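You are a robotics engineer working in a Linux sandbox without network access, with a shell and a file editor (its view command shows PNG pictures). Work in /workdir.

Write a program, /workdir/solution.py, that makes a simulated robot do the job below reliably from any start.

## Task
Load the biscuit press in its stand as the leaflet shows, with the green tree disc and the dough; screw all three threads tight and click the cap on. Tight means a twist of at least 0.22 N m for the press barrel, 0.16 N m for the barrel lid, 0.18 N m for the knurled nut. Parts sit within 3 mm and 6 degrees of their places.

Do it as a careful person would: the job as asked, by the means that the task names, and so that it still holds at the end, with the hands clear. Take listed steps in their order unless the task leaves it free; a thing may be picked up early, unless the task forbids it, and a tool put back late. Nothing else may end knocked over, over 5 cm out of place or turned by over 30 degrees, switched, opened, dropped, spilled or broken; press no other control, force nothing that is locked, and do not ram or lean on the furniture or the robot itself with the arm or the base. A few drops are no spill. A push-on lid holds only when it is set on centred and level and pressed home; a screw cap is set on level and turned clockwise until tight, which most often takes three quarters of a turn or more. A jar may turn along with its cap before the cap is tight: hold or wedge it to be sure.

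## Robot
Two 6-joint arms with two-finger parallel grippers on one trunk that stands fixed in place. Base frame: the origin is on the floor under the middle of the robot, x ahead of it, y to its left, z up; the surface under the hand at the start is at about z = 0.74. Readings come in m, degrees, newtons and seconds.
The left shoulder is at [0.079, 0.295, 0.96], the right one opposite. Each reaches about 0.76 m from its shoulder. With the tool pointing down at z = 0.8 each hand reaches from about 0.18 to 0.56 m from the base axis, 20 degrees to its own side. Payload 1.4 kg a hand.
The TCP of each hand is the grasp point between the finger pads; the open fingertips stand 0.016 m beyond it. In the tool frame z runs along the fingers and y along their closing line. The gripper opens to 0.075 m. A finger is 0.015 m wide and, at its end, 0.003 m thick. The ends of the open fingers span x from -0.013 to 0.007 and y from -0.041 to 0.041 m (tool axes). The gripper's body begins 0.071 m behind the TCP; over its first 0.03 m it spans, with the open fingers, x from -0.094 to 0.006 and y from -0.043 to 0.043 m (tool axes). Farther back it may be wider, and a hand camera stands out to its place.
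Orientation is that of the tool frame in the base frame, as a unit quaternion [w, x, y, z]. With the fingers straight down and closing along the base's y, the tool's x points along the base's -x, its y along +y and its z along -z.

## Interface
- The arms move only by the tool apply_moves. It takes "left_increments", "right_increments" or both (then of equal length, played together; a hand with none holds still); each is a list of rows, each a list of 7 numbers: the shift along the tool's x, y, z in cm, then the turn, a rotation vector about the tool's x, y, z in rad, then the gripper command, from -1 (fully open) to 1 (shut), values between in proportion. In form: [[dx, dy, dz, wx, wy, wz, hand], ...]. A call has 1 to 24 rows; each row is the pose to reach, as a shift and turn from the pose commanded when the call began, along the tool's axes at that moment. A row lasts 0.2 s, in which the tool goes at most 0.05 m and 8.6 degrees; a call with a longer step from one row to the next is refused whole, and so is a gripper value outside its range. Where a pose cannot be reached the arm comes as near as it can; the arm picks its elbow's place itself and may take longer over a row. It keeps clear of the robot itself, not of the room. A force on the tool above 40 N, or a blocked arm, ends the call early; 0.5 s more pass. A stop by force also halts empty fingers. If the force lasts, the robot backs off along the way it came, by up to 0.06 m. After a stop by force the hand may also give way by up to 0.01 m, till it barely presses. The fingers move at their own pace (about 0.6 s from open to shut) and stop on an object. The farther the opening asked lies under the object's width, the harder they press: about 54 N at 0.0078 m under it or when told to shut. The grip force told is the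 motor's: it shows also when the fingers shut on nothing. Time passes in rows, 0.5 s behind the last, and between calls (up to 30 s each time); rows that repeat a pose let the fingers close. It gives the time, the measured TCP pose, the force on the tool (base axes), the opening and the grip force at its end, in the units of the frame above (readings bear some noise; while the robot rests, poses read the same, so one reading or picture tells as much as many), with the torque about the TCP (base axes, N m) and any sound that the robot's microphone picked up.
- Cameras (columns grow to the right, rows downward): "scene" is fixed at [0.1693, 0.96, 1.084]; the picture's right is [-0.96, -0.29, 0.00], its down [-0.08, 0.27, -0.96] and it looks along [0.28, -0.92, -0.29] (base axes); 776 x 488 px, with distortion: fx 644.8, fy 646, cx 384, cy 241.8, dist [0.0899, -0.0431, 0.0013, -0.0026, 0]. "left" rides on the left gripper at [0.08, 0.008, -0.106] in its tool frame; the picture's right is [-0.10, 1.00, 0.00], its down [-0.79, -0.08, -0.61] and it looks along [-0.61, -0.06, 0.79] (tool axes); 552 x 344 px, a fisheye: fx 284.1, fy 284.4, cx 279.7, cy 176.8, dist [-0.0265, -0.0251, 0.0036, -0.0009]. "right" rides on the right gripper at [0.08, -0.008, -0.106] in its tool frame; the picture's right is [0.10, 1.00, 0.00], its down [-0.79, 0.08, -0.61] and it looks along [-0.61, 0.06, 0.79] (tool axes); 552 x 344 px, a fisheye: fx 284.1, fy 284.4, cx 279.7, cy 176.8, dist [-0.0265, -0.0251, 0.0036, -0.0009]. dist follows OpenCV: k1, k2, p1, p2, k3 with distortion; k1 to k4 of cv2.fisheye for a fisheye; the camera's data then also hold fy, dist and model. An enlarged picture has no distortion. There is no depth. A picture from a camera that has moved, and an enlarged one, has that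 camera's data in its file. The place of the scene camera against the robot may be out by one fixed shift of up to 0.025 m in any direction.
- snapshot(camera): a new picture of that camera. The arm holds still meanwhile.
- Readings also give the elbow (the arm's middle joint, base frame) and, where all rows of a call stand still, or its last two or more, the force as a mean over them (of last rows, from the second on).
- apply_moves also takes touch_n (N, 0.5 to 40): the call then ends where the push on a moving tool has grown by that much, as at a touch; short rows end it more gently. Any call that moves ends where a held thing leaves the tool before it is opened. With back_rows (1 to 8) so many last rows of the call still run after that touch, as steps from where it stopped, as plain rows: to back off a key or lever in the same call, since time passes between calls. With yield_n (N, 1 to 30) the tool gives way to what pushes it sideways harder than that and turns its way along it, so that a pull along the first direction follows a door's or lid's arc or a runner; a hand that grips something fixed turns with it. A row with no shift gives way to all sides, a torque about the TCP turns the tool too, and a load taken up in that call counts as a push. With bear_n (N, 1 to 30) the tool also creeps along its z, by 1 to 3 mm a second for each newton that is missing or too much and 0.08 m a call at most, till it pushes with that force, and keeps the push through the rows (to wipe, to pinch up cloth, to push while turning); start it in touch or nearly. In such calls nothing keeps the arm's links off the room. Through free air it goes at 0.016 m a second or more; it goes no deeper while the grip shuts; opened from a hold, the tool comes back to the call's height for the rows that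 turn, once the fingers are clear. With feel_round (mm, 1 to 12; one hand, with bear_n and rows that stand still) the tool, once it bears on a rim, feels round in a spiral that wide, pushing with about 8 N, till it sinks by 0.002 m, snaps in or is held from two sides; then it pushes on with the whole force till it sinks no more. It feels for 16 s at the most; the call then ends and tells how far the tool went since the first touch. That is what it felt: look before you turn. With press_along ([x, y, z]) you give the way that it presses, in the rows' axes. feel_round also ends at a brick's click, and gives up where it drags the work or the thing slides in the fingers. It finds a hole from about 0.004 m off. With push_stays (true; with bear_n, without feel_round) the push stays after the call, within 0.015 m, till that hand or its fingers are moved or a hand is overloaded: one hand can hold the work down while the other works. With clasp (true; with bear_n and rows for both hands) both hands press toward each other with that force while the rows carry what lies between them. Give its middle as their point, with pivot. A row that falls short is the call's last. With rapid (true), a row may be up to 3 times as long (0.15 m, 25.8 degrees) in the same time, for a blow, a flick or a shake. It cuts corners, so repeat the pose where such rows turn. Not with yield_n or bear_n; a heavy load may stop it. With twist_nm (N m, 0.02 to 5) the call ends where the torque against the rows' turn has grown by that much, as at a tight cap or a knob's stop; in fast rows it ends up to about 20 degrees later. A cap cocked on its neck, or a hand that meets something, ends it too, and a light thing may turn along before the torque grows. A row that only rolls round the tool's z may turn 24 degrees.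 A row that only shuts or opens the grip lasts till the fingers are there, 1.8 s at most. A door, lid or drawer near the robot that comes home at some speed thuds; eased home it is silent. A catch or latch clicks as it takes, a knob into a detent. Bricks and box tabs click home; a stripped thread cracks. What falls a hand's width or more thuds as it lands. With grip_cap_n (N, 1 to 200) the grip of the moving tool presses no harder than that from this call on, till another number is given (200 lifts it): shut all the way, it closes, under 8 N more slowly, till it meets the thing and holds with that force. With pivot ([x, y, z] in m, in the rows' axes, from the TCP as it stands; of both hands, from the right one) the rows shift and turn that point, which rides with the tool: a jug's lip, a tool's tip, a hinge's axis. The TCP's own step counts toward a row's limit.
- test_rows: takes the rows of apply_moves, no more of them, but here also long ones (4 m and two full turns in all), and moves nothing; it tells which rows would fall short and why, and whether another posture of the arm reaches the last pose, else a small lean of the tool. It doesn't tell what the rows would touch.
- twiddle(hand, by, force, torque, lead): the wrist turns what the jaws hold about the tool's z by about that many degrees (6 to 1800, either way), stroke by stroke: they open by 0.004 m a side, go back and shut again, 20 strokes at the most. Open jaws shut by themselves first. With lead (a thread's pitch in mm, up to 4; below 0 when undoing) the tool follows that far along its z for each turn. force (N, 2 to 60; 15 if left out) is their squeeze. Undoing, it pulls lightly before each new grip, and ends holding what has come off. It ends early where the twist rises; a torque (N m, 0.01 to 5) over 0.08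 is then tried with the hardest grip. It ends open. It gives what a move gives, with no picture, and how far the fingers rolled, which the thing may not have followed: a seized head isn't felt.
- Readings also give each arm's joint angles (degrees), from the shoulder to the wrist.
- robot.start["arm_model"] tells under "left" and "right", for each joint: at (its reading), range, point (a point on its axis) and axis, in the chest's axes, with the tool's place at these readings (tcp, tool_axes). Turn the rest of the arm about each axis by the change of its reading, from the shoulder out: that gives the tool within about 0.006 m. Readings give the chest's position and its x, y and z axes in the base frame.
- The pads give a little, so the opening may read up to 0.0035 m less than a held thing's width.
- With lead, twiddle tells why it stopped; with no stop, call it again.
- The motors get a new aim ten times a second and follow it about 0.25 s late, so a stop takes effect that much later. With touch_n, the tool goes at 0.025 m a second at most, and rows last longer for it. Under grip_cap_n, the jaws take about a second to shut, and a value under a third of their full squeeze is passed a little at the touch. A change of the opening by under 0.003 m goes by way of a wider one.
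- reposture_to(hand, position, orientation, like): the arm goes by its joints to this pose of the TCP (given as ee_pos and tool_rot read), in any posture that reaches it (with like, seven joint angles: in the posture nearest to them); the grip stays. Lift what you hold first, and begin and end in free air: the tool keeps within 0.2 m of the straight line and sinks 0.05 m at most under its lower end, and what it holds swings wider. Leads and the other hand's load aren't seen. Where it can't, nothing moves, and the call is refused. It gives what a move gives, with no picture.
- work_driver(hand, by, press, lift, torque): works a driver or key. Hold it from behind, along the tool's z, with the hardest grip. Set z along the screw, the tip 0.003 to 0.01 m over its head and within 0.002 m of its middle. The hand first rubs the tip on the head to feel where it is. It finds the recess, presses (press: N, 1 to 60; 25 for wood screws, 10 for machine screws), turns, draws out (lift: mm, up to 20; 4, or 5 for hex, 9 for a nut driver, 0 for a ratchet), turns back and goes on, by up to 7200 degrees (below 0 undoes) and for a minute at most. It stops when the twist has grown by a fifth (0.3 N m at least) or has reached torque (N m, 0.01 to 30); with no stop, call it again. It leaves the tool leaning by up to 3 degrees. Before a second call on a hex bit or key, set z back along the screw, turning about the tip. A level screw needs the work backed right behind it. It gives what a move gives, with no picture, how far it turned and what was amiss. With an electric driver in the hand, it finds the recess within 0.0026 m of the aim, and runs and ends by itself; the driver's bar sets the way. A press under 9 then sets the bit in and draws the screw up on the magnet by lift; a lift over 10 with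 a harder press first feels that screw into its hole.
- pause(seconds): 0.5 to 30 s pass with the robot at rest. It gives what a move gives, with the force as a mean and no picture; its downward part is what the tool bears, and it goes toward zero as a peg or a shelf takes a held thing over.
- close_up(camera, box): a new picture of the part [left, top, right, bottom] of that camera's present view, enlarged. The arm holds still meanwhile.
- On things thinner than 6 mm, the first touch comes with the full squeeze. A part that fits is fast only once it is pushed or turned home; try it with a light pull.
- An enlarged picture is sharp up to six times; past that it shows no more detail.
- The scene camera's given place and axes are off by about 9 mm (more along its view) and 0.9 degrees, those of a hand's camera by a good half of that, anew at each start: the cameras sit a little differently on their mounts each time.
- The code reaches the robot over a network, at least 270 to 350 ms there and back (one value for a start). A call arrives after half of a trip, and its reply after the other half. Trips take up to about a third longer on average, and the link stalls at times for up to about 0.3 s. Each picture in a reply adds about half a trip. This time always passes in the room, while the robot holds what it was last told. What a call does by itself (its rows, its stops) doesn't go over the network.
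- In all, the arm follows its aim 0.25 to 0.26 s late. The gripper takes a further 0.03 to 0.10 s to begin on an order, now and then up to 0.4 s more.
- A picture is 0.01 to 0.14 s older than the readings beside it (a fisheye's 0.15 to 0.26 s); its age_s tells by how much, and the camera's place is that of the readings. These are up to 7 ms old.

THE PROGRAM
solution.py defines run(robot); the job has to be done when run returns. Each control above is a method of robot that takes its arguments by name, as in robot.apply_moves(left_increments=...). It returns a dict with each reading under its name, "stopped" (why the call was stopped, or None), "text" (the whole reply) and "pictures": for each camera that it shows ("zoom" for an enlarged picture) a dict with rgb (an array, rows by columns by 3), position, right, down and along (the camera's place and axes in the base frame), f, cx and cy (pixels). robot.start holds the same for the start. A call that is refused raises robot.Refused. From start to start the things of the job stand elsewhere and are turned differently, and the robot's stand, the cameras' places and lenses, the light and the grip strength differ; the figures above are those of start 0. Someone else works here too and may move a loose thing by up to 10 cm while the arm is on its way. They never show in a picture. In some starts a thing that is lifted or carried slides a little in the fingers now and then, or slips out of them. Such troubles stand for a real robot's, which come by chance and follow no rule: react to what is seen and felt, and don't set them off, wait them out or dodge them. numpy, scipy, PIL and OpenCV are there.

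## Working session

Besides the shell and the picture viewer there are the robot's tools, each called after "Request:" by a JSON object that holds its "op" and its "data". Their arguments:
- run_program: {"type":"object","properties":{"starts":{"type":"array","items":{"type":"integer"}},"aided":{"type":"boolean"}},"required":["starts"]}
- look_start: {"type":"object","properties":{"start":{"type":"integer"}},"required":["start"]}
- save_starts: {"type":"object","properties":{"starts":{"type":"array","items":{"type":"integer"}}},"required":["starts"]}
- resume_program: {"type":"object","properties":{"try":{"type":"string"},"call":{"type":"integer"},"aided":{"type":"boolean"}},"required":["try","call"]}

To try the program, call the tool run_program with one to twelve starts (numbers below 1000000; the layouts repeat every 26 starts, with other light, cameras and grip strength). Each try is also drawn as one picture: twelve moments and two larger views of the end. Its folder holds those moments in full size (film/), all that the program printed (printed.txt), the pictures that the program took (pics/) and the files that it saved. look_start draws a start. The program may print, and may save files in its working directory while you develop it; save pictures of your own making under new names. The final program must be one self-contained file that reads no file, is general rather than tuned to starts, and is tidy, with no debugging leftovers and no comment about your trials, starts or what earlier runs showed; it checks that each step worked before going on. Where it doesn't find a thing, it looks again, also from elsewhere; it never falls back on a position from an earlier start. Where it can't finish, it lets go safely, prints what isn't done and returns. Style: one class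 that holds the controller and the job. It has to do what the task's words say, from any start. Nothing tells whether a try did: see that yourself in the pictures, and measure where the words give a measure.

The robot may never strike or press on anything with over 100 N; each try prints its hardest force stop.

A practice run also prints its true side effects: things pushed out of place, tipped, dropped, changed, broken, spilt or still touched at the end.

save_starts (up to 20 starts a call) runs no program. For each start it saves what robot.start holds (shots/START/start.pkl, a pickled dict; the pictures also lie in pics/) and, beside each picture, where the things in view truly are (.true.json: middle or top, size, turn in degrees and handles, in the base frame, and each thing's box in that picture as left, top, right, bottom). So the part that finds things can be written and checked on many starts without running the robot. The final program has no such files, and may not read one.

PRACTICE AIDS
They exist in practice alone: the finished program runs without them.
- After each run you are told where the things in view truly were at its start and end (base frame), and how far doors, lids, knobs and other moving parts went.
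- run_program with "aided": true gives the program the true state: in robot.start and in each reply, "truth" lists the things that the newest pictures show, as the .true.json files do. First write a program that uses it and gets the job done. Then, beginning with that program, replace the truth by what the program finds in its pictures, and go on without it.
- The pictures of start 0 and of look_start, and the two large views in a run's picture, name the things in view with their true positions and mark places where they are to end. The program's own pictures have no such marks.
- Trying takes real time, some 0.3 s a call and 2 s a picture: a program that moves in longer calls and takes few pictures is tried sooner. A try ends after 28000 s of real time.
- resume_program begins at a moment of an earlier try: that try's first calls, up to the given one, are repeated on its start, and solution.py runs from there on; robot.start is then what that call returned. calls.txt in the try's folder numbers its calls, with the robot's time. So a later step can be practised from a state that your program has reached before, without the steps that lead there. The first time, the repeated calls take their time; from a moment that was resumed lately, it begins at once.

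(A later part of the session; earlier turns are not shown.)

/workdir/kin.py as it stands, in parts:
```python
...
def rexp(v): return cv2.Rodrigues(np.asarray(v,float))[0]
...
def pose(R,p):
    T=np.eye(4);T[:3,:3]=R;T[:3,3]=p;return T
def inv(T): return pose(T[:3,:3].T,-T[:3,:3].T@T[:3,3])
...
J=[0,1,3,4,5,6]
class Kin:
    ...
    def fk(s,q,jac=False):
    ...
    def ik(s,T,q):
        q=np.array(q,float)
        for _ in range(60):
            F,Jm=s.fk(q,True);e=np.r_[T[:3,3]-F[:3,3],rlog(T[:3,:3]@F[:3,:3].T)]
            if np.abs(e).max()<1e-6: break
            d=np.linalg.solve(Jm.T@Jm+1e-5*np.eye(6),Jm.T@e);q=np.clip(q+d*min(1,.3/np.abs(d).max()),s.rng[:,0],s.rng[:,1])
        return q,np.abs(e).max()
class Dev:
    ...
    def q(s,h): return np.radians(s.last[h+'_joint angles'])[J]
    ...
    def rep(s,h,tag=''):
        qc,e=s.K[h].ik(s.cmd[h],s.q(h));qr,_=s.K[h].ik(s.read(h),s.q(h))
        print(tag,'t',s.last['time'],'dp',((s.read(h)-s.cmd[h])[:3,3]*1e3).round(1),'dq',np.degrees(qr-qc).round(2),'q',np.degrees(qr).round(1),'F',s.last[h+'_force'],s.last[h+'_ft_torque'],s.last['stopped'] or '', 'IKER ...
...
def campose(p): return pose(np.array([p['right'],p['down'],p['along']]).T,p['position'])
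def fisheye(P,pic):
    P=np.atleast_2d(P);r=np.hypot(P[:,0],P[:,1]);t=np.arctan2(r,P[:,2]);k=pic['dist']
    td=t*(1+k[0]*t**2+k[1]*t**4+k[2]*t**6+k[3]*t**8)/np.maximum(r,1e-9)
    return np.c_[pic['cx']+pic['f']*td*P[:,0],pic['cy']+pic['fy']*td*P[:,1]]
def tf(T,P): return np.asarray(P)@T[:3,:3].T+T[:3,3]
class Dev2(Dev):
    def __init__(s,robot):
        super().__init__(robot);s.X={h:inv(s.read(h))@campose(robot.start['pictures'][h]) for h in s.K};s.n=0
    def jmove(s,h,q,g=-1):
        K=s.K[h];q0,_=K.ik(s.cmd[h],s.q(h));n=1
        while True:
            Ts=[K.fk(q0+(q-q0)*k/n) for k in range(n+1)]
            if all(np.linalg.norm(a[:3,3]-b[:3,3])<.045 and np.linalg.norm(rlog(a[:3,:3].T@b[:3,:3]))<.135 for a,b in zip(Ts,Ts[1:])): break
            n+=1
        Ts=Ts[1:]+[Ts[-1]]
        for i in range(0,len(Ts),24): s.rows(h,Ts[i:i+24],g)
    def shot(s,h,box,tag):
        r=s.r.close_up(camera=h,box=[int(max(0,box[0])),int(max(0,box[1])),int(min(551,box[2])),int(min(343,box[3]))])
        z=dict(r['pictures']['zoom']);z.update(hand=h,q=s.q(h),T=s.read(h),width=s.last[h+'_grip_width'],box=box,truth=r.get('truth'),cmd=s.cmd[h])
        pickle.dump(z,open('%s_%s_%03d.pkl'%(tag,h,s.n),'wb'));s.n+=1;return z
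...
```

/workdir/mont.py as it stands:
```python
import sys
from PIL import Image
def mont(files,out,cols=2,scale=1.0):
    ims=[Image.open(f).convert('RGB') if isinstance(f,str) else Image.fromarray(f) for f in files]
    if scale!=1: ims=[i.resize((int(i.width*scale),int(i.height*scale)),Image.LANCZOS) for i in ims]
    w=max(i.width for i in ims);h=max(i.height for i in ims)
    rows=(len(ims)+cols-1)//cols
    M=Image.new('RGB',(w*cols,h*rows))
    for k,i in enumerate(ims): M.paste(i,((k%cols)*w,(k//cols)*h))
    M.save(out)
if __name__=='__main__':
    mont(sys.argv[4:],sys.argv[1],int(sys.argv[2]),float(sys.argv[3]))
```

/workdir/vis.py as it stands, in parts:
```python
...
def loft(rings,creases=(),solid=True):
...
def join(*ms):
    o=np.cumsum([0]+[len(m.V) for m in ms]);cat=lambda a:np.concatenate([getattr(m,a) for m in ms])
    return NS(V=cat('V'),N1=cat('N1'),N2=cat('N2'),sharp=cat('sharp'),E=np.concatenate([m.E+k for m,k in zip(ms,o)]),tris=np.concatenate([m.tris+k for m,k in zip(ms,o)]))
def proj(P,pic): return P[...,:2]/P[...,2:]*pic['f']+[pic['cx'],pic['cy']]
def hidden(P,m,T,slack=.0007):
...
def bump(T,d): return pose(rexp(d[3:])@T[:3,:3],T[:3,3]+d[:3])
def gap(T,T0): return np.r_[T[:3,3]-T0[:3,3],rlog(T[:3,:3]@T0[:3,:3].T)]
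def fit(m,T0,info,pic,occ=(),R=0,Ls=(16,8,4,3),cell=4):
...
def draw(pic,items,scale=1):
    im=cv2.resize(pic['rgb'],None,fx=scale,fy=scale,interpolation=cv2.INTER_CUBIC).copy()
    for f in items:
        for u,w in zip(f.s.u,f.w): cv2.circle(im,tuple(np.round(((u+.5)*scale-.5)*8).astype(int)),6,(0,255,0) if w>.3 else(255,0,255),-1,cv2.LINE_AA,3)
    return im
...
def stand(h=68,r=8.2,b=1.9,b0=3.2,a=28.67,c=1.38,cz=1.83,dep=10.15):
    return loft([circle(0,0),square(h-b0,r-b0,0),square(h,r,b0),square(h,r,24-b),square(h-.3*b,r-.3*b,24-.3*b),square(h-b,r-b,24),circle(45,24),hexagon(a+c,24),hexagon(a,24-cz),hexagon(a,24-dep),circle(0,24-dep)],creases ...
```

```bash
cd /workdir; cat > c3.py <<'E'
from vis import *
from scipy.optimize import least_squares
D=pickle.load(open('cal1.pkl','rb'));m=stand()
for run in sorted(set(d['file'].rsplit('/',1)[0] for d in D)):
  st=pickle.load(open(run+'/start.pkl','rb'))
  for h in('left','right'):
    Kn=Kin(st,h);ds=[d for d in D if d['file'].startswith(run) and d['hand']==h and d['score']>.6]
    Xs=[inv(d['T'])@campose(d) for d in ds];X=bump(Xs[0],np.mean([gap(x,Xs[0]) for x in Xs],0))
    A=np.zeros((4,4));b=np.zeros(4)
    for d in ds:
        z=pickle.load(open(d['file'],'rb'));f=fit(m,d['Tco'],np.eye(6),z,Ls=(3,3));d['fit']=f;d['q2'],_=Kn.ik(campose(d)@inv(X),d['q'])
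        s=f.s;c=s.u-[z['cx'],z['cy']];Js=np.c_[(c*s.n).sum(1),s.n*z['f'],c[:,1]*s.n[:,1]]
        W=f.w[:,None];B=Js.T@(f.J*W);Hi=np.linalg.inv(f.J.T@(f.J*W));A+=Js.T@(Js*W)-B@Hi@B.T;b+=Js.T@(f.w*f.r)-B@Hi@(f.J.T@(f.w*f.r))
        d['tgt']=proj(tf(f.T,s.X),z)+f.r[:,None]*s.n
    print(run,h,'intr',np.linalg.solve(A,b).round(4),np.sqrt(np.diag(np.linalg.inv(A))*.1).round(4))
    n=len(ds)
    def res(p,full=False):
        out=[]
        for i,d in enumerate(ds):
            S=bump(d['S'],np.r_[p[13:16],0,0,p[12]]);C=Kn.fk(d['q2']+p[:6]+p[19+6*i:25+6*i])@bump(X,p[6:12]);s=d['fit'].s
            z=dict(f=d['f']*(1+p[16]),cx=d['cx']+d['f']*p[17],cy=d['cy']+d['f']*p[18])
            out.append(((proj(tf(inv(C)@S,s.X),z)-d['tgt'])*s.n).sum(1)*np.sqrt(d['fit'].w)/2)
        return np.r_[np.concatenate(out),p[6:9]/.005,p[9:12]/.01,p[12]/.005,p[13:16]/.0003,p[16:19]/.02,p[19:]/.003]
    r=least_squares(res,np.zeros(19+6*n),x_scale=.01,max_nfev=8);p=r.x
    print(' off',np.degrees(p[:6]).round(2),'cam',(p[6:9]*1e3).round(1),np.degrees(p[9:13]).round(2),p[16:19].round(4),'play',np.degrees(p[19:].reshape(-1,6).std(0)).round(2))
    if h=='left' and run[-1]=='0':
      for i,d in enumerate(ds): print('  ',np.degrees(d['q2']).round(0),np.degrees(p[19+6*i:25+6*i]).round(2))
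E
python3 c3.py
```

```text
runs/007_start0 left intr [-0.0014 -0.0011 -0.0001 -0.0008] [0.001  0.0004 0.001  0.0004]
 off [ 0.18  0.02 -0.11  0.97  1.3   0.02] cam [ 2.1 -0.4 -4.2] [-0.35  0.33  0.01  0.06] [-0.0013 -0.0014 -0.0008] play [0.08 0.07 0.12 0.12 0.1  0.08]
   [  9.  17.  86.  70.  70. -95.] [-0.15 -0.04 -0.12 -0.07 -0.02  0.15]
   [ 27.   7. 108.  49. 105.  19.] [ 0.09 -0.02  0.02  0.   -0.1   0.06]
   [ 39.  50.  40.  77. 100. -70.] [-0.14  0.04 -0.05 -0.11  0.1   0.06]
   [ 16.  22.  82.  56.  79. -71.] [ 0.03 -0.01  0.01  0.04 -0.05  0.06]
   [ 58.   8.  97.  61. 109.  28.] [-0.    0.11  0.13  0.06  0.08 -0.08]
   [ 60. -19. 140.  34. 126. -51.] [-0.06  0.13  0.14  0.08  0.17 -0.12]
   [ 12.  11. 101.  48.  76. -90.] [ 0.07 -0.04 -0.04  0.03 -0.08  0.08]
   [ 21. -16. 126.  58.  82. -88.] [-0.11 -0.07 -0.07 -0.03  0.09  0.05]
   [21. 25. 73. 77. 71. 58.] [ 0.03 -0.03 -0.09 -0.1  -0.01 -0.03]
   [ 23.   5.  99.  51.  96. -61.] [ 0.   -0.05  0.01  0.08 -0.09  0.08]
   [ 53.  13. 107.  36. 124. -56.] [-0.01  0.08  0.09  0.05  0.06 -0.11]
   [ 65.  -6. 130.  17. 133. -66.] [-0.04  0.15  0.22  0.13  0.05 -0.11]
   [ 11.  -2. 111.  56.  66.  45.] [ 0.09 -0.1  -0.02  0.01 -0.05 -0.05]
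   [  7.  15.  95.  47.  67. -61.] [ 0.08 -0.09 -0.01  0.11 -0.13  0.06]
   [ 30.   3. 107.  52. 102. -40.] [-0.01 -0.02  0.01  0.04 -0.03  0.04]
   [ 40.  10. 104.  42.  96.  57.] [-0.08 -0.04  0.1   0.13  0.17 -0.1 ]
   [ 18.  39.  62.  83.  83. -68.] [ 0.05  0.02 -0.24 -0.34 -0.08  0.13]
   [ 50.  -7. 115.  46. 129. -16.] [ 0.07  0.08  0.11  0.06 -0.02 -0.05]
   [ 33.  -6. 112.  49.  94. -61.] [ 0.11 -0.03  0.05  0.1  -0.05 -0.05]
   [27. 18. 80. 72. 74. -7.] [ 0.02 -0.02 -0.02 -0.03  0.12 -0.11]
   [-5. 42. 74. 74. 50. 70.] [ 0.07 -0.1  -0.29 -0.28 -0.25  0.08]
   [46. 13. 86. 68. 91. 18.] [-0.09  0.04  0.06  0.05  0.13 -0.03]
runs/007_start0 right intr [-0.0001 -0.001  -0.0018  0.0003] [0.0011 0.0004 0.0012 0.0005]
 off [-0.36  0.11  0.39 -0.1  -1.02 -1.8 ] cam [ 4.2 -2.3 -1.2] [0.21 0.12 0.06 0.13] [-0.0011 -0.002  -0.0016] play [0.09 0.07 0.06 0.07 0.05 0.05]
runs/007_start2 left intr [-0.0012 -0.0007 -0.0019 -0.0001] [0.0008 0.0004 0.0009 0.0004]
 off [ 0.36  0.38 -0.1  -0.14  0.17 -4.45] cam [-5.4  1.2 -2.3] [-0.11 -0.28 -0.04 -0.64] [-0.003   0.0003 -0.0029] play [0.09 0.07 0.04 0.04 0.05 0.05]
runs/007_start2 right intr [-0.0009 -0.0011 -0.0017  0.0014] [0.0008 0.0004 0.0008 0.0004]
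 off [-0.04 -0.93  1.39 -0.89  1.14  7.16] cam [ 2.6 -2.2 -5.3] [ 0.16 -0.48  0.06 -0.41] [-0.0019 -0.0028 -0.0013] play [0.08 0.07 0.06 0.04 0.06 0.08]
runs/007_start7 left intr [-0.002  -0.0005 -0.0018  0.0003] [0.0011 0.0005 0.001  0.0004]
 off [-1.19  2.02 -2.84  5.93  0.48 -1.06] cam [7.8 0.8 2.1] [-0.15 -0.01 -0.01  1.12] [ 0.0045 -0.0019  0.007 ] play [0.18 0.29 0.4  0.38 0.18 0.13]
runs/007_start7 right intr [0.0009 0.0003 0.0001 0.0002] [0.0009 0.0005 0.0009 0.0004]
 off [ 0.62 -0.64  1.24 -1.35  0.45 -2.4 ] cam [ 0.3 -4.4 -6. ] [0.6  0.17 0.12 0.68] [-0.0024 -0.0007 -0.0034] play [0.11 0.08 0.05 0.05 0.06 0.07]
```

```bash
cd /workdir; cat > c4.py <<'E'
from vis import *
from scipy.optimize import least_squares
D=pickle.load(open('cal1.pkl','rb'));m=stand()
for run,h in [('runs/007_start7','left'),('runs/007_start2','right')]:
    st=pickle.load(open(run+'/start.pkl','rb'))
    Kn=Kin(st,h);ds=[d for d in D if d['file'].startswith(run) and d['hand']==h]
    for d in ds:
        C=d['S']@inv(d['Tco']);g=gap(C,campose(d));F,Jm=Kn.fk(d['q'],True)
        w=np.linalg.solve(Jm[3:,3:],g[3:]);Jc=Jm[:3]+np.cross(Jm[3:].T,C[:3,3]-F[:3,3]).T
        print(np.degrees(d['q']).round(0),round(d['score'],2),np.degrees(w).round(2),((g[:3]-Jc[:,3:]@w)*1e3).round(1))
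E
python3 c4.py
```

```text
[ 17.  28.  82.  60.  45. -26.] 0.67 [ 5.62  1.13 -0.91] [15.1  7.7 -5.5]
[ 39.  52.  38.  78.  99. -69.] 0.71 [ 4.93  0.73 -0.57] [20.8 11.  -3.8]
[ 21.  49.  38.  79.  84. -14.] 0.79 [ 5.14  0.72 -0.95] [10.3  6.5 -6.4]
[ 64.  28.  83.  49. 119.  56.] 0.8 [ 2.94  0.45 -0.91] [9.7 1.2 1.5]
[ 54.  49.  36.  78. 102.  45.] 0.77 [ 6.64  0.71 -0.65] [  9.2  -0.4 -11.9]
[ 24.   7. 115.  12.  88. -57.] 0.71 [ 5.34  0.42 -1.01] [18.5  8.6 -4.2]
[26. 18. 99. 35. 60. 56.] 0.76 [ 6.11  0.26 -1.13] [11.7  1.7 -0.7]
[ 23.  18.  96.  41.  82. -34.] 0.8 [ 5.5   0.69 -1.02] [16.   7.5 -4.6]
[ 64.  41.  64.  58. 128. -52.] 0.65 [ 5.32  0.96 -0.99] [19.9  8.3 -3.8]
[ 63.  33.  76.  62. 126. -48.] 0.64 [ 5.54  0.73 -1.13] [19.4  7.3 -0.8]
[ 40.  12. 103.  43.  96.  57.] 0.75 [ 5.86 -0.03 -1.09] [ 9.8  0.2 -4.8]
[ 41.  12. 100.  44. 111.  43.] 0.77 [ 5.75  0.07 -0.59] [11.2  3.1 -6.8]
[ 51.  12. 112.  11. 123. -79.] 0.71 [ 4.88  0.28 -1.17] [20.6 11.5 -1.9]
[ 25.  46.  36.  74.  68. -93.] 0.77 [ 8.94  0.75 -0.88] [ 31.6   1.4 -20.8]
[38. 55. 37. 73. 85. 71.] 0.7 [ 5.66  0.41 -0.83] [ 8.1  0.2 -6.2]
[31. 25. 91. 41. 74. 98.] 0.71 [ 5.17  0.05 -1.19] [12.9 -6.5  2.4]
[22. 25. 90. 49. 66. 87.] 0.66 [ 5.95  0.1  -1.08] [14.  -5.8  3. ]
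[17. 23. 92. 53. 60. 32.] 0.78 [ 6.13  0.35 -1.33] [11.7  1.8 -0.7]
[ 39.  35.  56.  78.  89. -32.] 0.71 [ 5.64  0.72 -0.65] [19.8  9.9 -3.1]
[ 68.  40.  73.  60. 136. -62.] 0.73 [ 5.4   1.23 -0.88] [20.3  5.6 -3.4]
[ 58.  16. 101.  28. 122. -56.] 0.72 [ 5.21  0.41 -1.44] [18.1 10.  -3.4]
[ 54.   1. 130.   5. 119. -94.] 0.72 [ 4.78  0.14 -1.52] [20.6  8.9 -0.2]
[ 50.  40.  65.  50. 140. -56.] 0.78 [-1.56  0.86  5.84] [-9.6 -5.5  4.3]
[ 55.  47.  62.  72. 140. -46.] 0.82 [-1.33  1.31  6.51] [-6.6 -6.   5.9]
[ 47.  10. 124.   6. 121. -89.] 0.82 [-0.79  0.58  6.17] [-7.1 -6.9  5.5]
[ 35.  16. 105.  23. 116. -91.] 0.75 [-0.73  0.56  6.51] [-6.4 -4.8  6.9]
[ 43.  32.  70.  58. 104.  61.] 0.79 [-0.8   1.85  6.7 ] [-11.6  -5.2   2.6]
[ 22.  15.  99.  48.  94. -33.] 0.79 [-0.81  0.55  6.71] [-5.  -8.6  6.3]
[ 14.  14. 102.  33.  78. -54.] 0.82 [-0.46  0.32  6.9 ] [-3.5 -9.3  5. ]
[ 37.  31.  71.  62. 126. -25.] 0.76 [-1.55  0.99  6.35] [-9.5 -6.6  5.9]
[ 2. 47. 50. 84. 74. 50.] 0.72 [-1.19  1.52  7.03] [-8.  -1.1  8.3]
[ 37.  31.  76.  57. 117.  38.] 0.83 [-1.26  1.39  6.51] [-11.7  -5.8   3. ]
[20. 43. 49. 83. 99. 36.] 0.77 [-1.43  1.37  6.85] [-11.   -3.5   6.6]
[ 56.  37.  77.  66. 132. -23.] 0.86 [-1.24  1.48  6.55] [-7.2 -8.1  4.5]
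[ 35.  12. 100.  45. 110. -53.] 0.84 [-0.95  0.76  6.56] [-6.2 -7.4  6.1]
[20. 16. 88. 49. 70. 26.] 0.81 [-0.79  1.23  6.83] [-10.4  -7.3   2.8]
[35. 45. 42. 69. 93. 79.] 0.69 [-0.49  1.87  6.75] [-10.9  -1.1   3.8]
[ 35.  -2. 126.  12.  88.  48.] 0.8 [-0.63  1.32  6.67] [-10.9  -8.2   1.1]
[ 42.  23.  90.  38. 101.  29.] 0.8 [-0.79  1.36  6.68] [-9.9 -8.8  2.6]
[ 16.  14.  92.  42.  92. -27.] 0.82 [-0.84  0.42  6.92] [-6.8 -9.3  4.5]
[ 25.  -4. 124.  21.  91.   8.] 0.79 [-1.02  0.83  6.85] [ -9.2 -10.6   1.6]
[ 18.  20.  85.  52.  85. -16.] 0.82 [-0.94  0.72  6.84] [-7.4 -8.2  4.3]
[ 38.  -8. 131.   8. 102.  53.] 0.82 [-0.83  1.19  6.54] [-11.4  -8.2   0. ]
[ 15.   1. 119.  22.  72.  57.] 0.85 [-0.74  1.21  6.93] [-11.1  -5.6   2.4]
```

```bash
cd /workdir
sed -i "s/return P\[...,:2\]\/P\[...,2:\]\*pic\['f'\]+\[pic\['cx'\],pic\['cy'\]\]/return P[...,:2]\/P[...,2:]*pic['f']+[pic['cx']-.5,pic['cy']-.5]/" vis.py
cat > c5.py <<'E'
from vis import *
D=pickle.load(open('cal1.pkl','rb'));m=stand()
def chain(Kn,X,q,x):
    T=np.eye(4);fr=[]
    for i in range(6):
        d=x[6*i:6*i+6];fr.append((T[:3,:3],tf(T,Kn.pt[i])))
        R=rexp(d[3:])@rexp(Kn.ax[i]*(q[i]-Kn.at[i]));T=T@pose(R,Kn.pt[i]-R@Kn.pt[i]+d[:3])
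    T=T@Kn.T0;C=T@bump(X,x[36:42]);fr.append((T[:3,:3],C[:3,3]))
    Jm=np.hstack([np.block([[R,np.cross(R.T,C[:3,3]-p).T],[0*R,R]]) for R,p in fr])
    Jq=np.array([Jm[:,6*i+3:6*i+6]@Kn.ax[i] for i in range(6)]).T
    P=[p for R,p in fr];g=tf(T,[-.044,0,-.1]);ms=[(2,P[2],1.2),(3,P[3],.8),(4,P[4],.5),(6,g,1.)]
    tau=np.array([sum(np.cross(p-P[i],[0,0,-9.8*w])@(fr[i][0]@Kn.ax[i]) for k,p,w in ms if k>i) for i in range(6)])
    Js=Jq*tau
    return bump(C,Js@x[42:48]),np.c_[Jm,Js],Jq
sets=[]
for run in sorted(set(d['file'].rsplit('/',1)[0] for d in D)):
  st=pickle.load(open(run+'/start.pkl','rb'))
  for h in('left','right'):
    Kn=Kin(st,h);ds=[d for d in D if d['file'].startswith(run) and d['hand']==h]
    Xs=[inv(d['T'])@campose(d) for d in ds];X=bump(Xs[0],np.mean([gap(x,Xs[0]) for x in Xs],0))
    for d in ds: d['q2'],_=Kn.ik(campose(d)@inv(X),d['q'])
    sets.append((run,h,Kn,X,ds))
def solve(S_,sl,st,ss,sq,spx):
    run,h,Kn,X,ds=S_;P=np.zeros((54,54))
    for i in range(6): P[6*i:6*i+3,6*i:6*i+3]=np.eye(3)*sl**2;P[6*i+3:6*i+6,6*i+3:6*i+6]=np.eye(3)*np.radians(st)**2+np.outer(Kn.ax[i],Kn.ax[i])*np.radians([1,1,1,3,3,3][i])**2
    P[36:,36:]=np.diag(np.r_[[.004]*3,[.006]*3,np.array([1,1,1,3,3,3])*ss,[.0003]*2,1e-5,1e-5,1e-5,.005]**2);x=np.zeros(54)
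    for it in range(4):
        A=np.linalg.inv(P);b=-A@x;c=x@A@x;ld=0;chi=[]
        for d in ds:
            C,Jc,Jq=chain(Kn,X,d['q2'],x);S=bump(d['S'],x[48:]);Rt=np.kron(np.eye(2),C[:3,:3].T);G=np.eye(6);G[:3,3:]=np.cross(np.eye(3),S[:3,3]-C[:3,3]).T
            Hm=np.c_[-Rt@G@Jc,Rt];N=Rt@G@Jq;r=gap(d['Tco'],inv(C)@S);Sg=np.linalg.inv(d['H'])*spx**2+N@N.T*np.radians(sq)**2;W=np.linalg.inv(Sg);chi.append(r@W@r)
            if it>1: W=W/max(1,chi[-1]/25)
            A+=Hm.T@W@Hm;b+=Hm.T@W@r;c+=r@W@r;ld+=np.linalg.slogdet(Sg)[1];d['pred']=inv(C)@S
        x+=np.linalg.solve(A,b)
    return c+ld+np.linalg.slogdet(A@P)[1],x,np.array(chi),A
for S_ in sets:
    solve(S_,3e-4,.1,1e-3,.1,3)
    for d in S_[4]:
        f=fit(m,d['pred'],np.eye(6),pickle.load(open(d['file'],'rb')),Ls=(8,4,3,3));d['Tco']=f.T;d['H']=f.H
for par in [(1e-6,1e-4,1e-6,.1,1),(1e-6,1e-4,1e-3,.1,1),(5e-4,.2,1e-6,.03,1),(5e-4,.2,1e-3,.03,1),(1e-6,1e-4,1e-3,.03,1),(5e-4,.05,1e-3,.03,1),(1e-4,.2,1e-3,.03,1),(5e-4,.2,1e-3,.06,1),(5e-4,.2,1e-3,.015,1),(5e-4,.2,1e-3,.03,2),(1e-3,.2,1e-3,.03,1)]:
    r=[solve(S_,*par)[0] for S_ in sets];print(par,np.round(r),round(sum(r)))
out={}
for S_ in sets:
    c,x,chi,A=solve(S_,5e-4,.2,1e-3,.03,1);print(np.median(chi).round(1),chi.max().round(),(x[36:39]*1e3).round(1),(np.sqrt(np.diag(np.linalg.inv(A)))[36:39]*1e3).round(1),np.degrees(x[42:48]).round(2));out[S_[:2]]=bump(S_[3],x[36:42])
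pickle.dump(out,open('mounts.pkl','wb'))
E
python3 c5.py
```

```text
(1e-06, 0.0001, 1e-06, 0.1, 1) [-1432. -1069. -1465. -1451. -1026. -1409.] -7852
(1e-06, 0.0001, 0.001, 0.1, 1) [-1469. -1071. -1467. -1463. -1052. -1409.] -7932
(0.0005, 0.2, 1e-06, 0.03, 1) [-1408. -1030. -1404. -1552. -1050. -1394.] -7838
(0.0005, 0.2, 0.001, 0.03, 1) [-1469. -1035. -1407. -1560. -1108. -1404.] -7983
(1e-06, 0.0001, 0.001, 0.03, 1) [-1316. -1005. -1364. -1465. -1058. -1303.] -7512
(0.0005, 0.05, 0.001, 0.03, 1) [-1412. -1017. -1382. -1507. -1036. -1387.] -7740
(0.0001, 0.2, 0.001, 0.03, 1) [-1444. -1035. -1410. -1554. -1074. -1381.] -7898
(0.0005, 0.2, 0.001, 0.06, 1) [-1517. -1088. -1491. -1558. -1142. -1454.] -8249
(0.0005, 0.2, 0.001, 0.015, 1) [-1443.  -967. -1350. -1460. -1060. -1355.] -7635
(0.0005, 0.2, 0.001, 0.03, 2) [-1422. -1012. -1341. -1504. -1061. -1380.] -7719
(0.001, 0.2, 0.001, 0.03, 1) [-1487. -1032. -1402. -1562. -1127. -1410.] -8019
4.4 28.0 [ 2.5 -0.1 -5.6] [0.3 0.8 0.7] [ 0.    0.03  0.04  0.53  0.3  -0.  ]
9.4 29.0 [ 4.3 -2.6 -1.2] [0.3 0.8 0.7] [0.   0.03 0.02 0.2  0.33 0.  ]
12.6 170.0 [-5.1  1.7 -2.8] [0.3 0.7 0.6] [0.   0.02 0.03 0.15 0.19 0.  ]
3.1 12.0 [ 2.4 -2.7 -4.7] [0.3 0.8 0.7] [ 0.    0.03  0.03  0.2   0.15 -0.  ]
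34.3 170.0 [6.7 1.  3.9] [0.3 0.8 0.7] [ 0.   -0.02 -0.01  0.66  0.26  0.  ]
8.1 47.0 [-0.6 -5.  -5.3] [0.3 0.8 0.7] [0.   0.05 0.01 0.26 0.1  0.  ]
```

```bash
cd /workdir; cat > c6.py <<'E'
from vis import *
import glob
from mont import mont
M=pickle.load(open('mounts.pkl','rb'))
def box(x0,x1,y0,y1,z): return np.array([[x1,y0,z],[x1,y1,z],[x0,y1,z],[x0,y0,z]],float)
P0=dict(xf=6.,zt=16.,yi=0.,t0=2.5,z1=-5.,t1=7.,z2=-45.,t2=22.,t3=25.,b0=-5.,b1=-24.,b2=-66.,zb=-62.,yb=0.)
def grip(w,xf,zt,yi,t0,z1,t1,z2,t2,t3,b0,b1,b2,zb,yb):
    out=[]
    for s in(1,-1):
        lv=[(zb,-94,t3),(z2,b2,t2),(z1,b1,t1),(zt,b0,t0)];rings=[]
        for z,b,t in lv:
            y=sorted([s*(w/2+yi+yb*(16-z)/78),s*(w/2+t)]);rings.append(box(b,xf,*y,z))
        out.append(loft([np.tile(rings[0].mean(0),(4,1))]+rings+[np.tile(rings[-1].mean(0),(4,1))]))
    return join(*out)
body=loft([box(-40,-40,0,0,-100),box(-94,6,-43,43,-100),box(-94,6,-70,70,-58),box(-40,-40,0,0,-58)])
pics=[]
for f in sorted(glob.glob('runs/007*/fing_*.pkl')):
    z=pickle.load(open(f,'rb'));z['key']=(f.rsplit('/',1)[0],z['hand']);pics.append(z)
p=dict(P0);free=[k for k in p if k not in('zb',)];keys=list(M);Ts={k:inv(M[k]) for k in M};nf=len(free)
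for it,L in enumerate([16,16,12,12,8,8,8,6,6,4,4,4,3,3,3]):
    A=np.diag(np.r_[[.05]*nf,np.tile([1/.0004**2,1/.0008**2,1/.0007**2,1/.002**2,1/.002**2,1/.003**2],6)]);b=np.zeros(len(A));fs=[]
    for i,k in enumerate(keys): sl=slice(nf+6*i,nf+6*i+6);b[sl]=-A[sl,sl]@gap(Ts[k],inv(M[k]))
    for z in pics:
        w=z['width']*1e3;m=grip(w,**p);T=Ts[z['key']];f=fit(m,T,np.eye(6)*1e14,z,[(body,T)],Ls=(L,));fs.append(f);s=f.s
        Jm=np.zeros((len(s.u),len(A)));i=keys.index(z['key']);Jm[:,nf+6*i:nf+6*i+6]=f.J
        for j,k in enumerate(free):
            v=(grip(w,**{**p,k:p[k]+.01}).V-m.V)/.01;Jm[:,j]=((v[m.E[s.e,0]]*s.t+v[m.E[s.e,1]]*(1-s.t))@T[:3,:3].T*f.J[:,:3]).sum(1)
        A+=Jm.T@(Jm*f.w[:,None])*.3;b+=Jm.T@(f.w*f.r)*.3
    x=np.linalg.solve(A,b)
    for k,v in zip(free,x): p[k]=round(float(p[k]+v),2)
    for i,k in enumerate(keys): Ts[k]=bump(Ts[k],x[nf+6*i:nf+6*i+6])
print(p,np.round([f.score for f in fs],2),[z['width'] for z in pics[:6]])
for k in keys: print((gap(Ts[k],inv(M[k]))*np.r_[[1e3]*3,[57.3]*3]).round(2))
mont([draw(pics[i],[fs[i]]) for i in(0,1,2,9,10,11)],'v/a.png',3)
E
python3 c6.py
```

```text
{'xf': 5.9, 'zt': 15.36, 'yi': -0.09, 't0': 2.84, 'z1': -11.45, 't1': 7.63, 'z2': -50.16, 't2': 23.81, 't3': 24.71, 'b0': -6.59, 'b1': -29.36, 'b2': -55.63, 'zb': -62.0, 'yb': 2.18} [0.35 0.47 0.43 0.35 0.48 0.36 0.31 0.43 0.29 0.38 0.39 0.33 0.07 0.15 0.15 0.31 0.37 0.23] [0.0751, 0.0381, 0.0081, 0.0746, 0.0374, 0.0086]
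[ 0.1  -0.28  0.58 -0.   -0.01  0.12]
[ 0.05  0.75 -0.5   0.01 -0.03  0.07]
[ 0.49  0.55 -0.6   0.02 -0.04  0.18]
[ 0.31  0.36 -0.3   0.01  0.01 -0.26]
[-0.57 -1.81  0.5  -0.02  0.03  0.08]
[-0.48  0.63  0.11 -0.01  0.05 -0.09]
```

View /workdir/v/a.png

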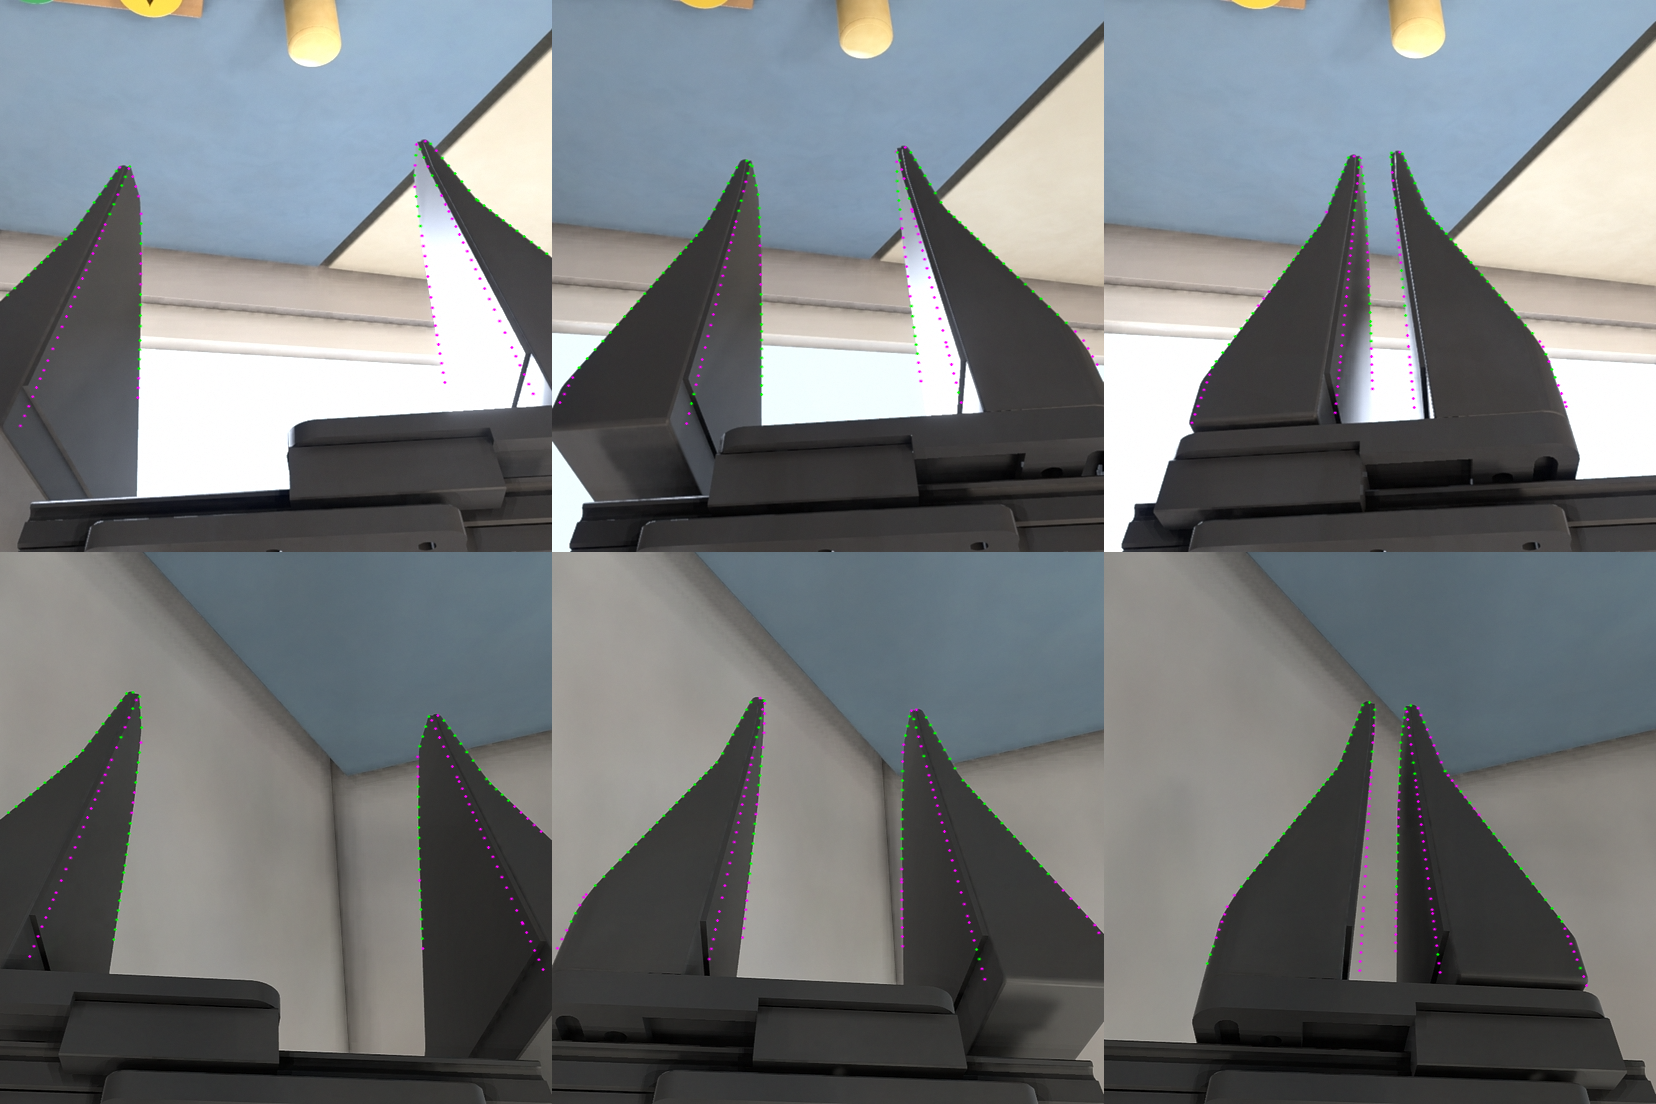

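```bash
cd /workdir; sed -i 's/^P0=.*/P0=dict(xf=5.9,zt=15.6,yi=0.,t0=2.8,z1=-11.4,t1=7.6,z2=-49.,t2=23.8,t3=24.5,b0=-5.,b1=-30.,b2=-70.,zb=-62.,yb=4.3)/; s/\[16,16,12,12,8/[24,24,16,16,12,12,8/' c6.py; python3 c6.py
cat vis.py | sed 1d > /tmp/v.py; cat kin.py /tmp/v.py > solution.py; cat >> solution.py <<'E'
import sys
def run(robot):
    sys.stdout=open('log.txt','w')
    d=Dev2(robot);tr={t['name']:t for t in robot.start['truth']}
    pickle.dump(robot.start,open('start.pkl','wb'))
    off={'left':np.radians([ 0.18,0.02,-0.11,0.97,1.3,0.02]),'right':np.radians([-0.36,0.11,0.39,-0.1,-1.02,-1.8])}
    dx={'left':[.0021,-.0004,-.0042,-.006,.006,0],'right':[.0042,-.0023,-.0012,.004,.002,.001]}
    rng=np.random.default_rng(1)
    park={h:np.radians([-25,0,95,60,90,0]) for h in d.K}
    for h in d.K: d.jmove(h,park[h])
    for h,names in(('left',['disc ring','tree disc','chilled dough roll','press barrel','barrel lid']),('right',['press plunger','finger bar','knurled nut','push cap'])):
      K=d.K[h];X=bump(d.X[h],np.array(dx[h]))
      for name in names:
        n=0;tries=0;S=np.array(tr[name]['centre']);rad=np.hypot(tr[name]['size'][0],tr[name]['size'][2])/2
        while n<6 and tries<100000:
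            tries+=1
            q=rng.uniform(np.radians([-50,-20,30,-40,35,-100]),np.radians([80,70,150,85,145,100]))
            T=K.fk(q);C=T@X;c=tf(inv(C),S);u=fisheye(c,robot.start['pictures'][h])[0];el=np.degrees(np.arcsin((C[2,3]-S[2])/np.linalg.norm(c)))
            if not(.12<np.linalg.norm(c)<.33 and 200<u[0]<360 and 70<u[1]<155 and c[2]>0 and T[2,2]<-.3 and (el<40 if n<3 and tries<40000 else True)): continue
            q0=d.q(h);ok=True
            for a in np.linspace(0,1,12):
                T=K.fk(q0+(q-q0)*a);P=tf(T,[[0,.04,.016],[0,-.04,.016],[.1,0,-.106],[-.094,.06,-.07],[-.094,-.06,-.07],[0,.06,-.07],[0,-.06,-.07]])
                if P[:,2].min()<(.85 if h=='left' and P[:,1].min()>-.1 else .895) or P[:,0].max()>.6: ok=False
            if not ok: continue
            d.jmove(h,q);d.rep(h);c=tf(inv(K.fk(d.q(h)+off[h])@X),S);u=fisheye(c,robot.start['pictures'][h])[0];w=284*(rad/np.linalg.norm(c)+.01)
            d.shot(h,[u[0]-w,u[1]-w,u[0]+w,u[1]+w],name.split()[-1]);n+=1
      d.jmove(h,park[h])
    sys.stdout.flush()
E
```

```text
{'xf': 6.13, 'zt': 14.18, 'yi': -0.81, 't0': 2.86, 'z1': -11.64, 't1': 7.46, 'z2': -50.51, 't2': 23.71, 't3': 24.55, 'b0': -4.33, 'b1': -30.53, 'b2': -62.6, 'zb': -62.0, 'yb': 4.65} [0.58 0.59 0.51 0.46 0.55 0.56 0.43 0.46 0.43 0.47 0.48 0.41 0.3  0.11 0.28 0.31 0.36 0.24] [0.0751, 0.0381, 0.0081, 0.0746, 0.0374, 0.0086]
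[ 0.1  -0.32  0.56 -0.02 -0.02  0.11]
[ 0.08  0.7  -0.63  0.   -0.1   0.17]
[ 0.51  0.54 -0.86 -0.   -0.09  0.17]
[ 0.31  0.31 -0.37 -0.02  0.06 -0.26]
[-0.72 -1.39  0.78 -0.    0.11  0.02]
[-0.5   0.55  0.17  0.    0.06 -0.07]
```

Request:
{"op": "run_program", "data": {"starts": [0], "aided": true}}

```text
start 0: the program ran to its end; ended at 210 s after 82 calls; force stops 0; side effects: none; picture: runs/008_start0/film.png
truly, at the start (base frame, m): filling stand middle [0.421, 0.078, 0.752], turned 164.0 degrees; disc ring middle [0.31, 0.33, 0.749], turned -86.0 degrees; tree disc middle [0.523, 0.338, 0.76], turned -80.0 degrees; chilled dough roll middle [0.489, 0.523, 0.772], turned -20.0 degrees; press plunger middle [0.366, -0.205, 0.807], turned -42.0 degrees; finger bar middle [0.523, -0.134, 0.744], turned -121.0 degrees; press barrel middle [0.377, 0.243, 0.785], turned -148.0 degrees; barrel lid middle [0.592, 0.155, 0.757], turned -73.0 degrees; knurled nut middle [0.287, -0.14, 0.746], turned -178.0 degrees; push cap middle [0.37, -0.078, 0.753], turned -21.0 degrees; heart disc middle [0.536, 0.261, 0.76], turned -80.0 degrees; disc rest middle [0.523, 0.338, 0.749], turned -80.0 degrees; star disc middle [0.51, 0.415, 0.76], turned -80.0 degrees; dough coaster middle [0.35, 0.475, 0.743], turned -90.0 degrees
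truly, at the end (base frame, m): filling stand middle [0.421, 0.078, 0.752], turned 164.0 degrees; disc ring middle [0.31, 0.33, 0.749], turned -86.0 degrees; tree disc middle [0.523, 0.338, 0.76], turned -80.0 degrees; chilled dough roll middle [0.489, 0.523, 0.772], turned -20.0 degrees; press plunger middle [0.366, -0.205, 0.807], turned -42.0 degrees; finger bar middle [0.523, -0.134, 0.744], turned -121.0 degrees; press barrel middle [0.377, 0.243, 0.785], turned -148.0 degrees; barrel lid middle [0.592, 0.155, 0.757], turned -73.0 degrees; knurled nut middle [0.287, -0.14, 0.746], turned -178.0 degrees; push cap middle [0.37, -0.078, 0.753], turned -21.0 degrees; dough coaster middle [0.35, 0.475, 0.743], turned -90.0 degrees; star disc middle [0.51, 0.415, 0.76], turned -80.0 degrees; disc rest middle [0.523, 0.338, 0.749], turned -80.0 degrees; heart disc middle [0.536, 0.261, 0.76], turned -80.0 degrees
solution.py:200: RuntimeWarning: invalid value encountered in arcsin
  T=K.fk(q);C=T@X;c=tf(inv(C),S);u=fisheye(c,robot.start['pictures'][h])[0];el=np.degrees(np.arcsin((C[2,3]-S[2])/np.linalg.norm(c)))
```

```bash
cd /workdir; python3 - <<'E'
import pickle,glob
from mont import mont
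ims=[]
for n in 'ring disc roll barrel lid plunger bar nut cap'.split():
    fs=sorted(glob.glob('runs/008*/%s_*.pkl'%n));print(n,len(fs));ims+=[pickle.load(open(f,'rb'))['rgb'][::-1,::-1] for f in (fs[0],fs[-1])]
mont(ims,'v/a.png',6,.55)
E
```

```text
ring 6
disc 6
roll 3
barrel 0Traceback (most recent call last):
  File "<stdin>", line 5, in <module>
IndexError: list index out of range
```

View /workdir/v/a.png

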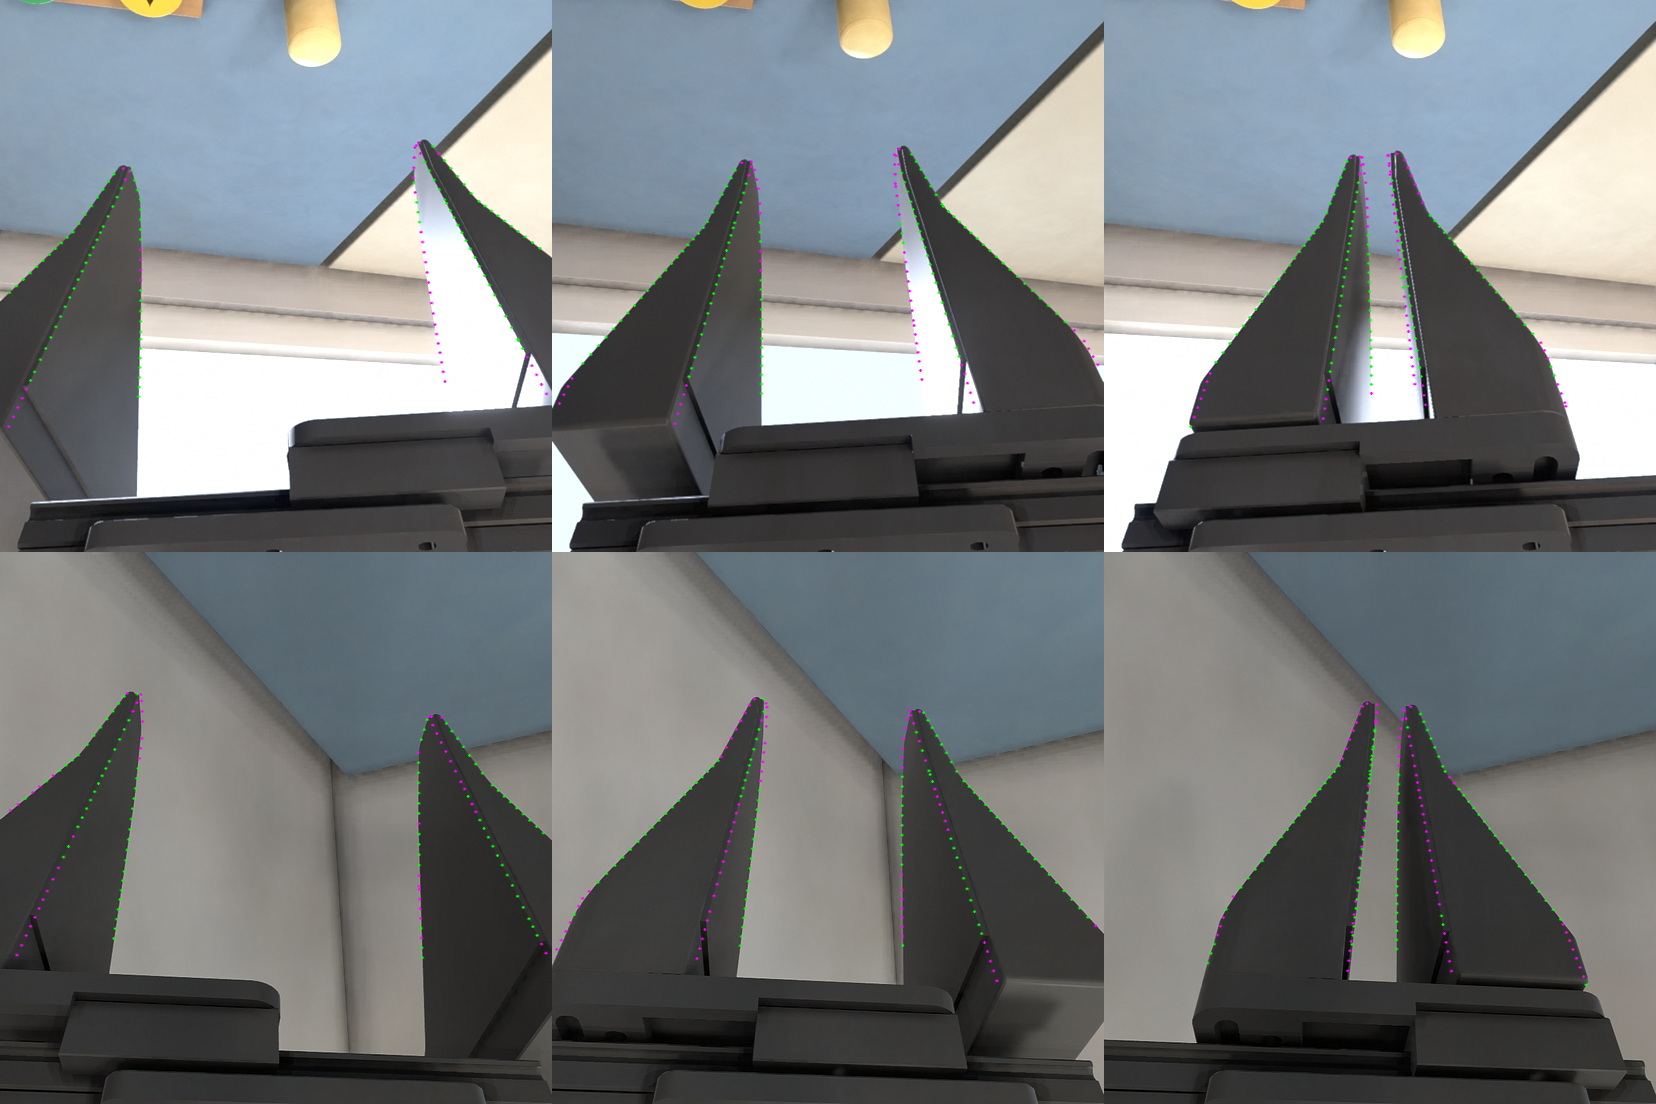

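```bash
cd /workdir; python3 - <<'E'
import pickle,glob
from mont import mont
ims=[]
for n in 'ring disc roll barrel lid plunger bar nut cap'.split():
    fs=sorted(glob.glob('runs/008*/%s_*.pkl'%n));print(n,len(fs),end=' ')
    if fs: ims+=[pickle.load(open(f,'rb'))['rgb'][::-1,::-1] for f in (fs[0],fs[-1])]
mont(ims,'v/a.png',5,.55)
E
```

```text
ring 6 disc 6 roll 3 barrel 0 lid 0 plunger 6 bar 6 nut 6 cap 6 
```

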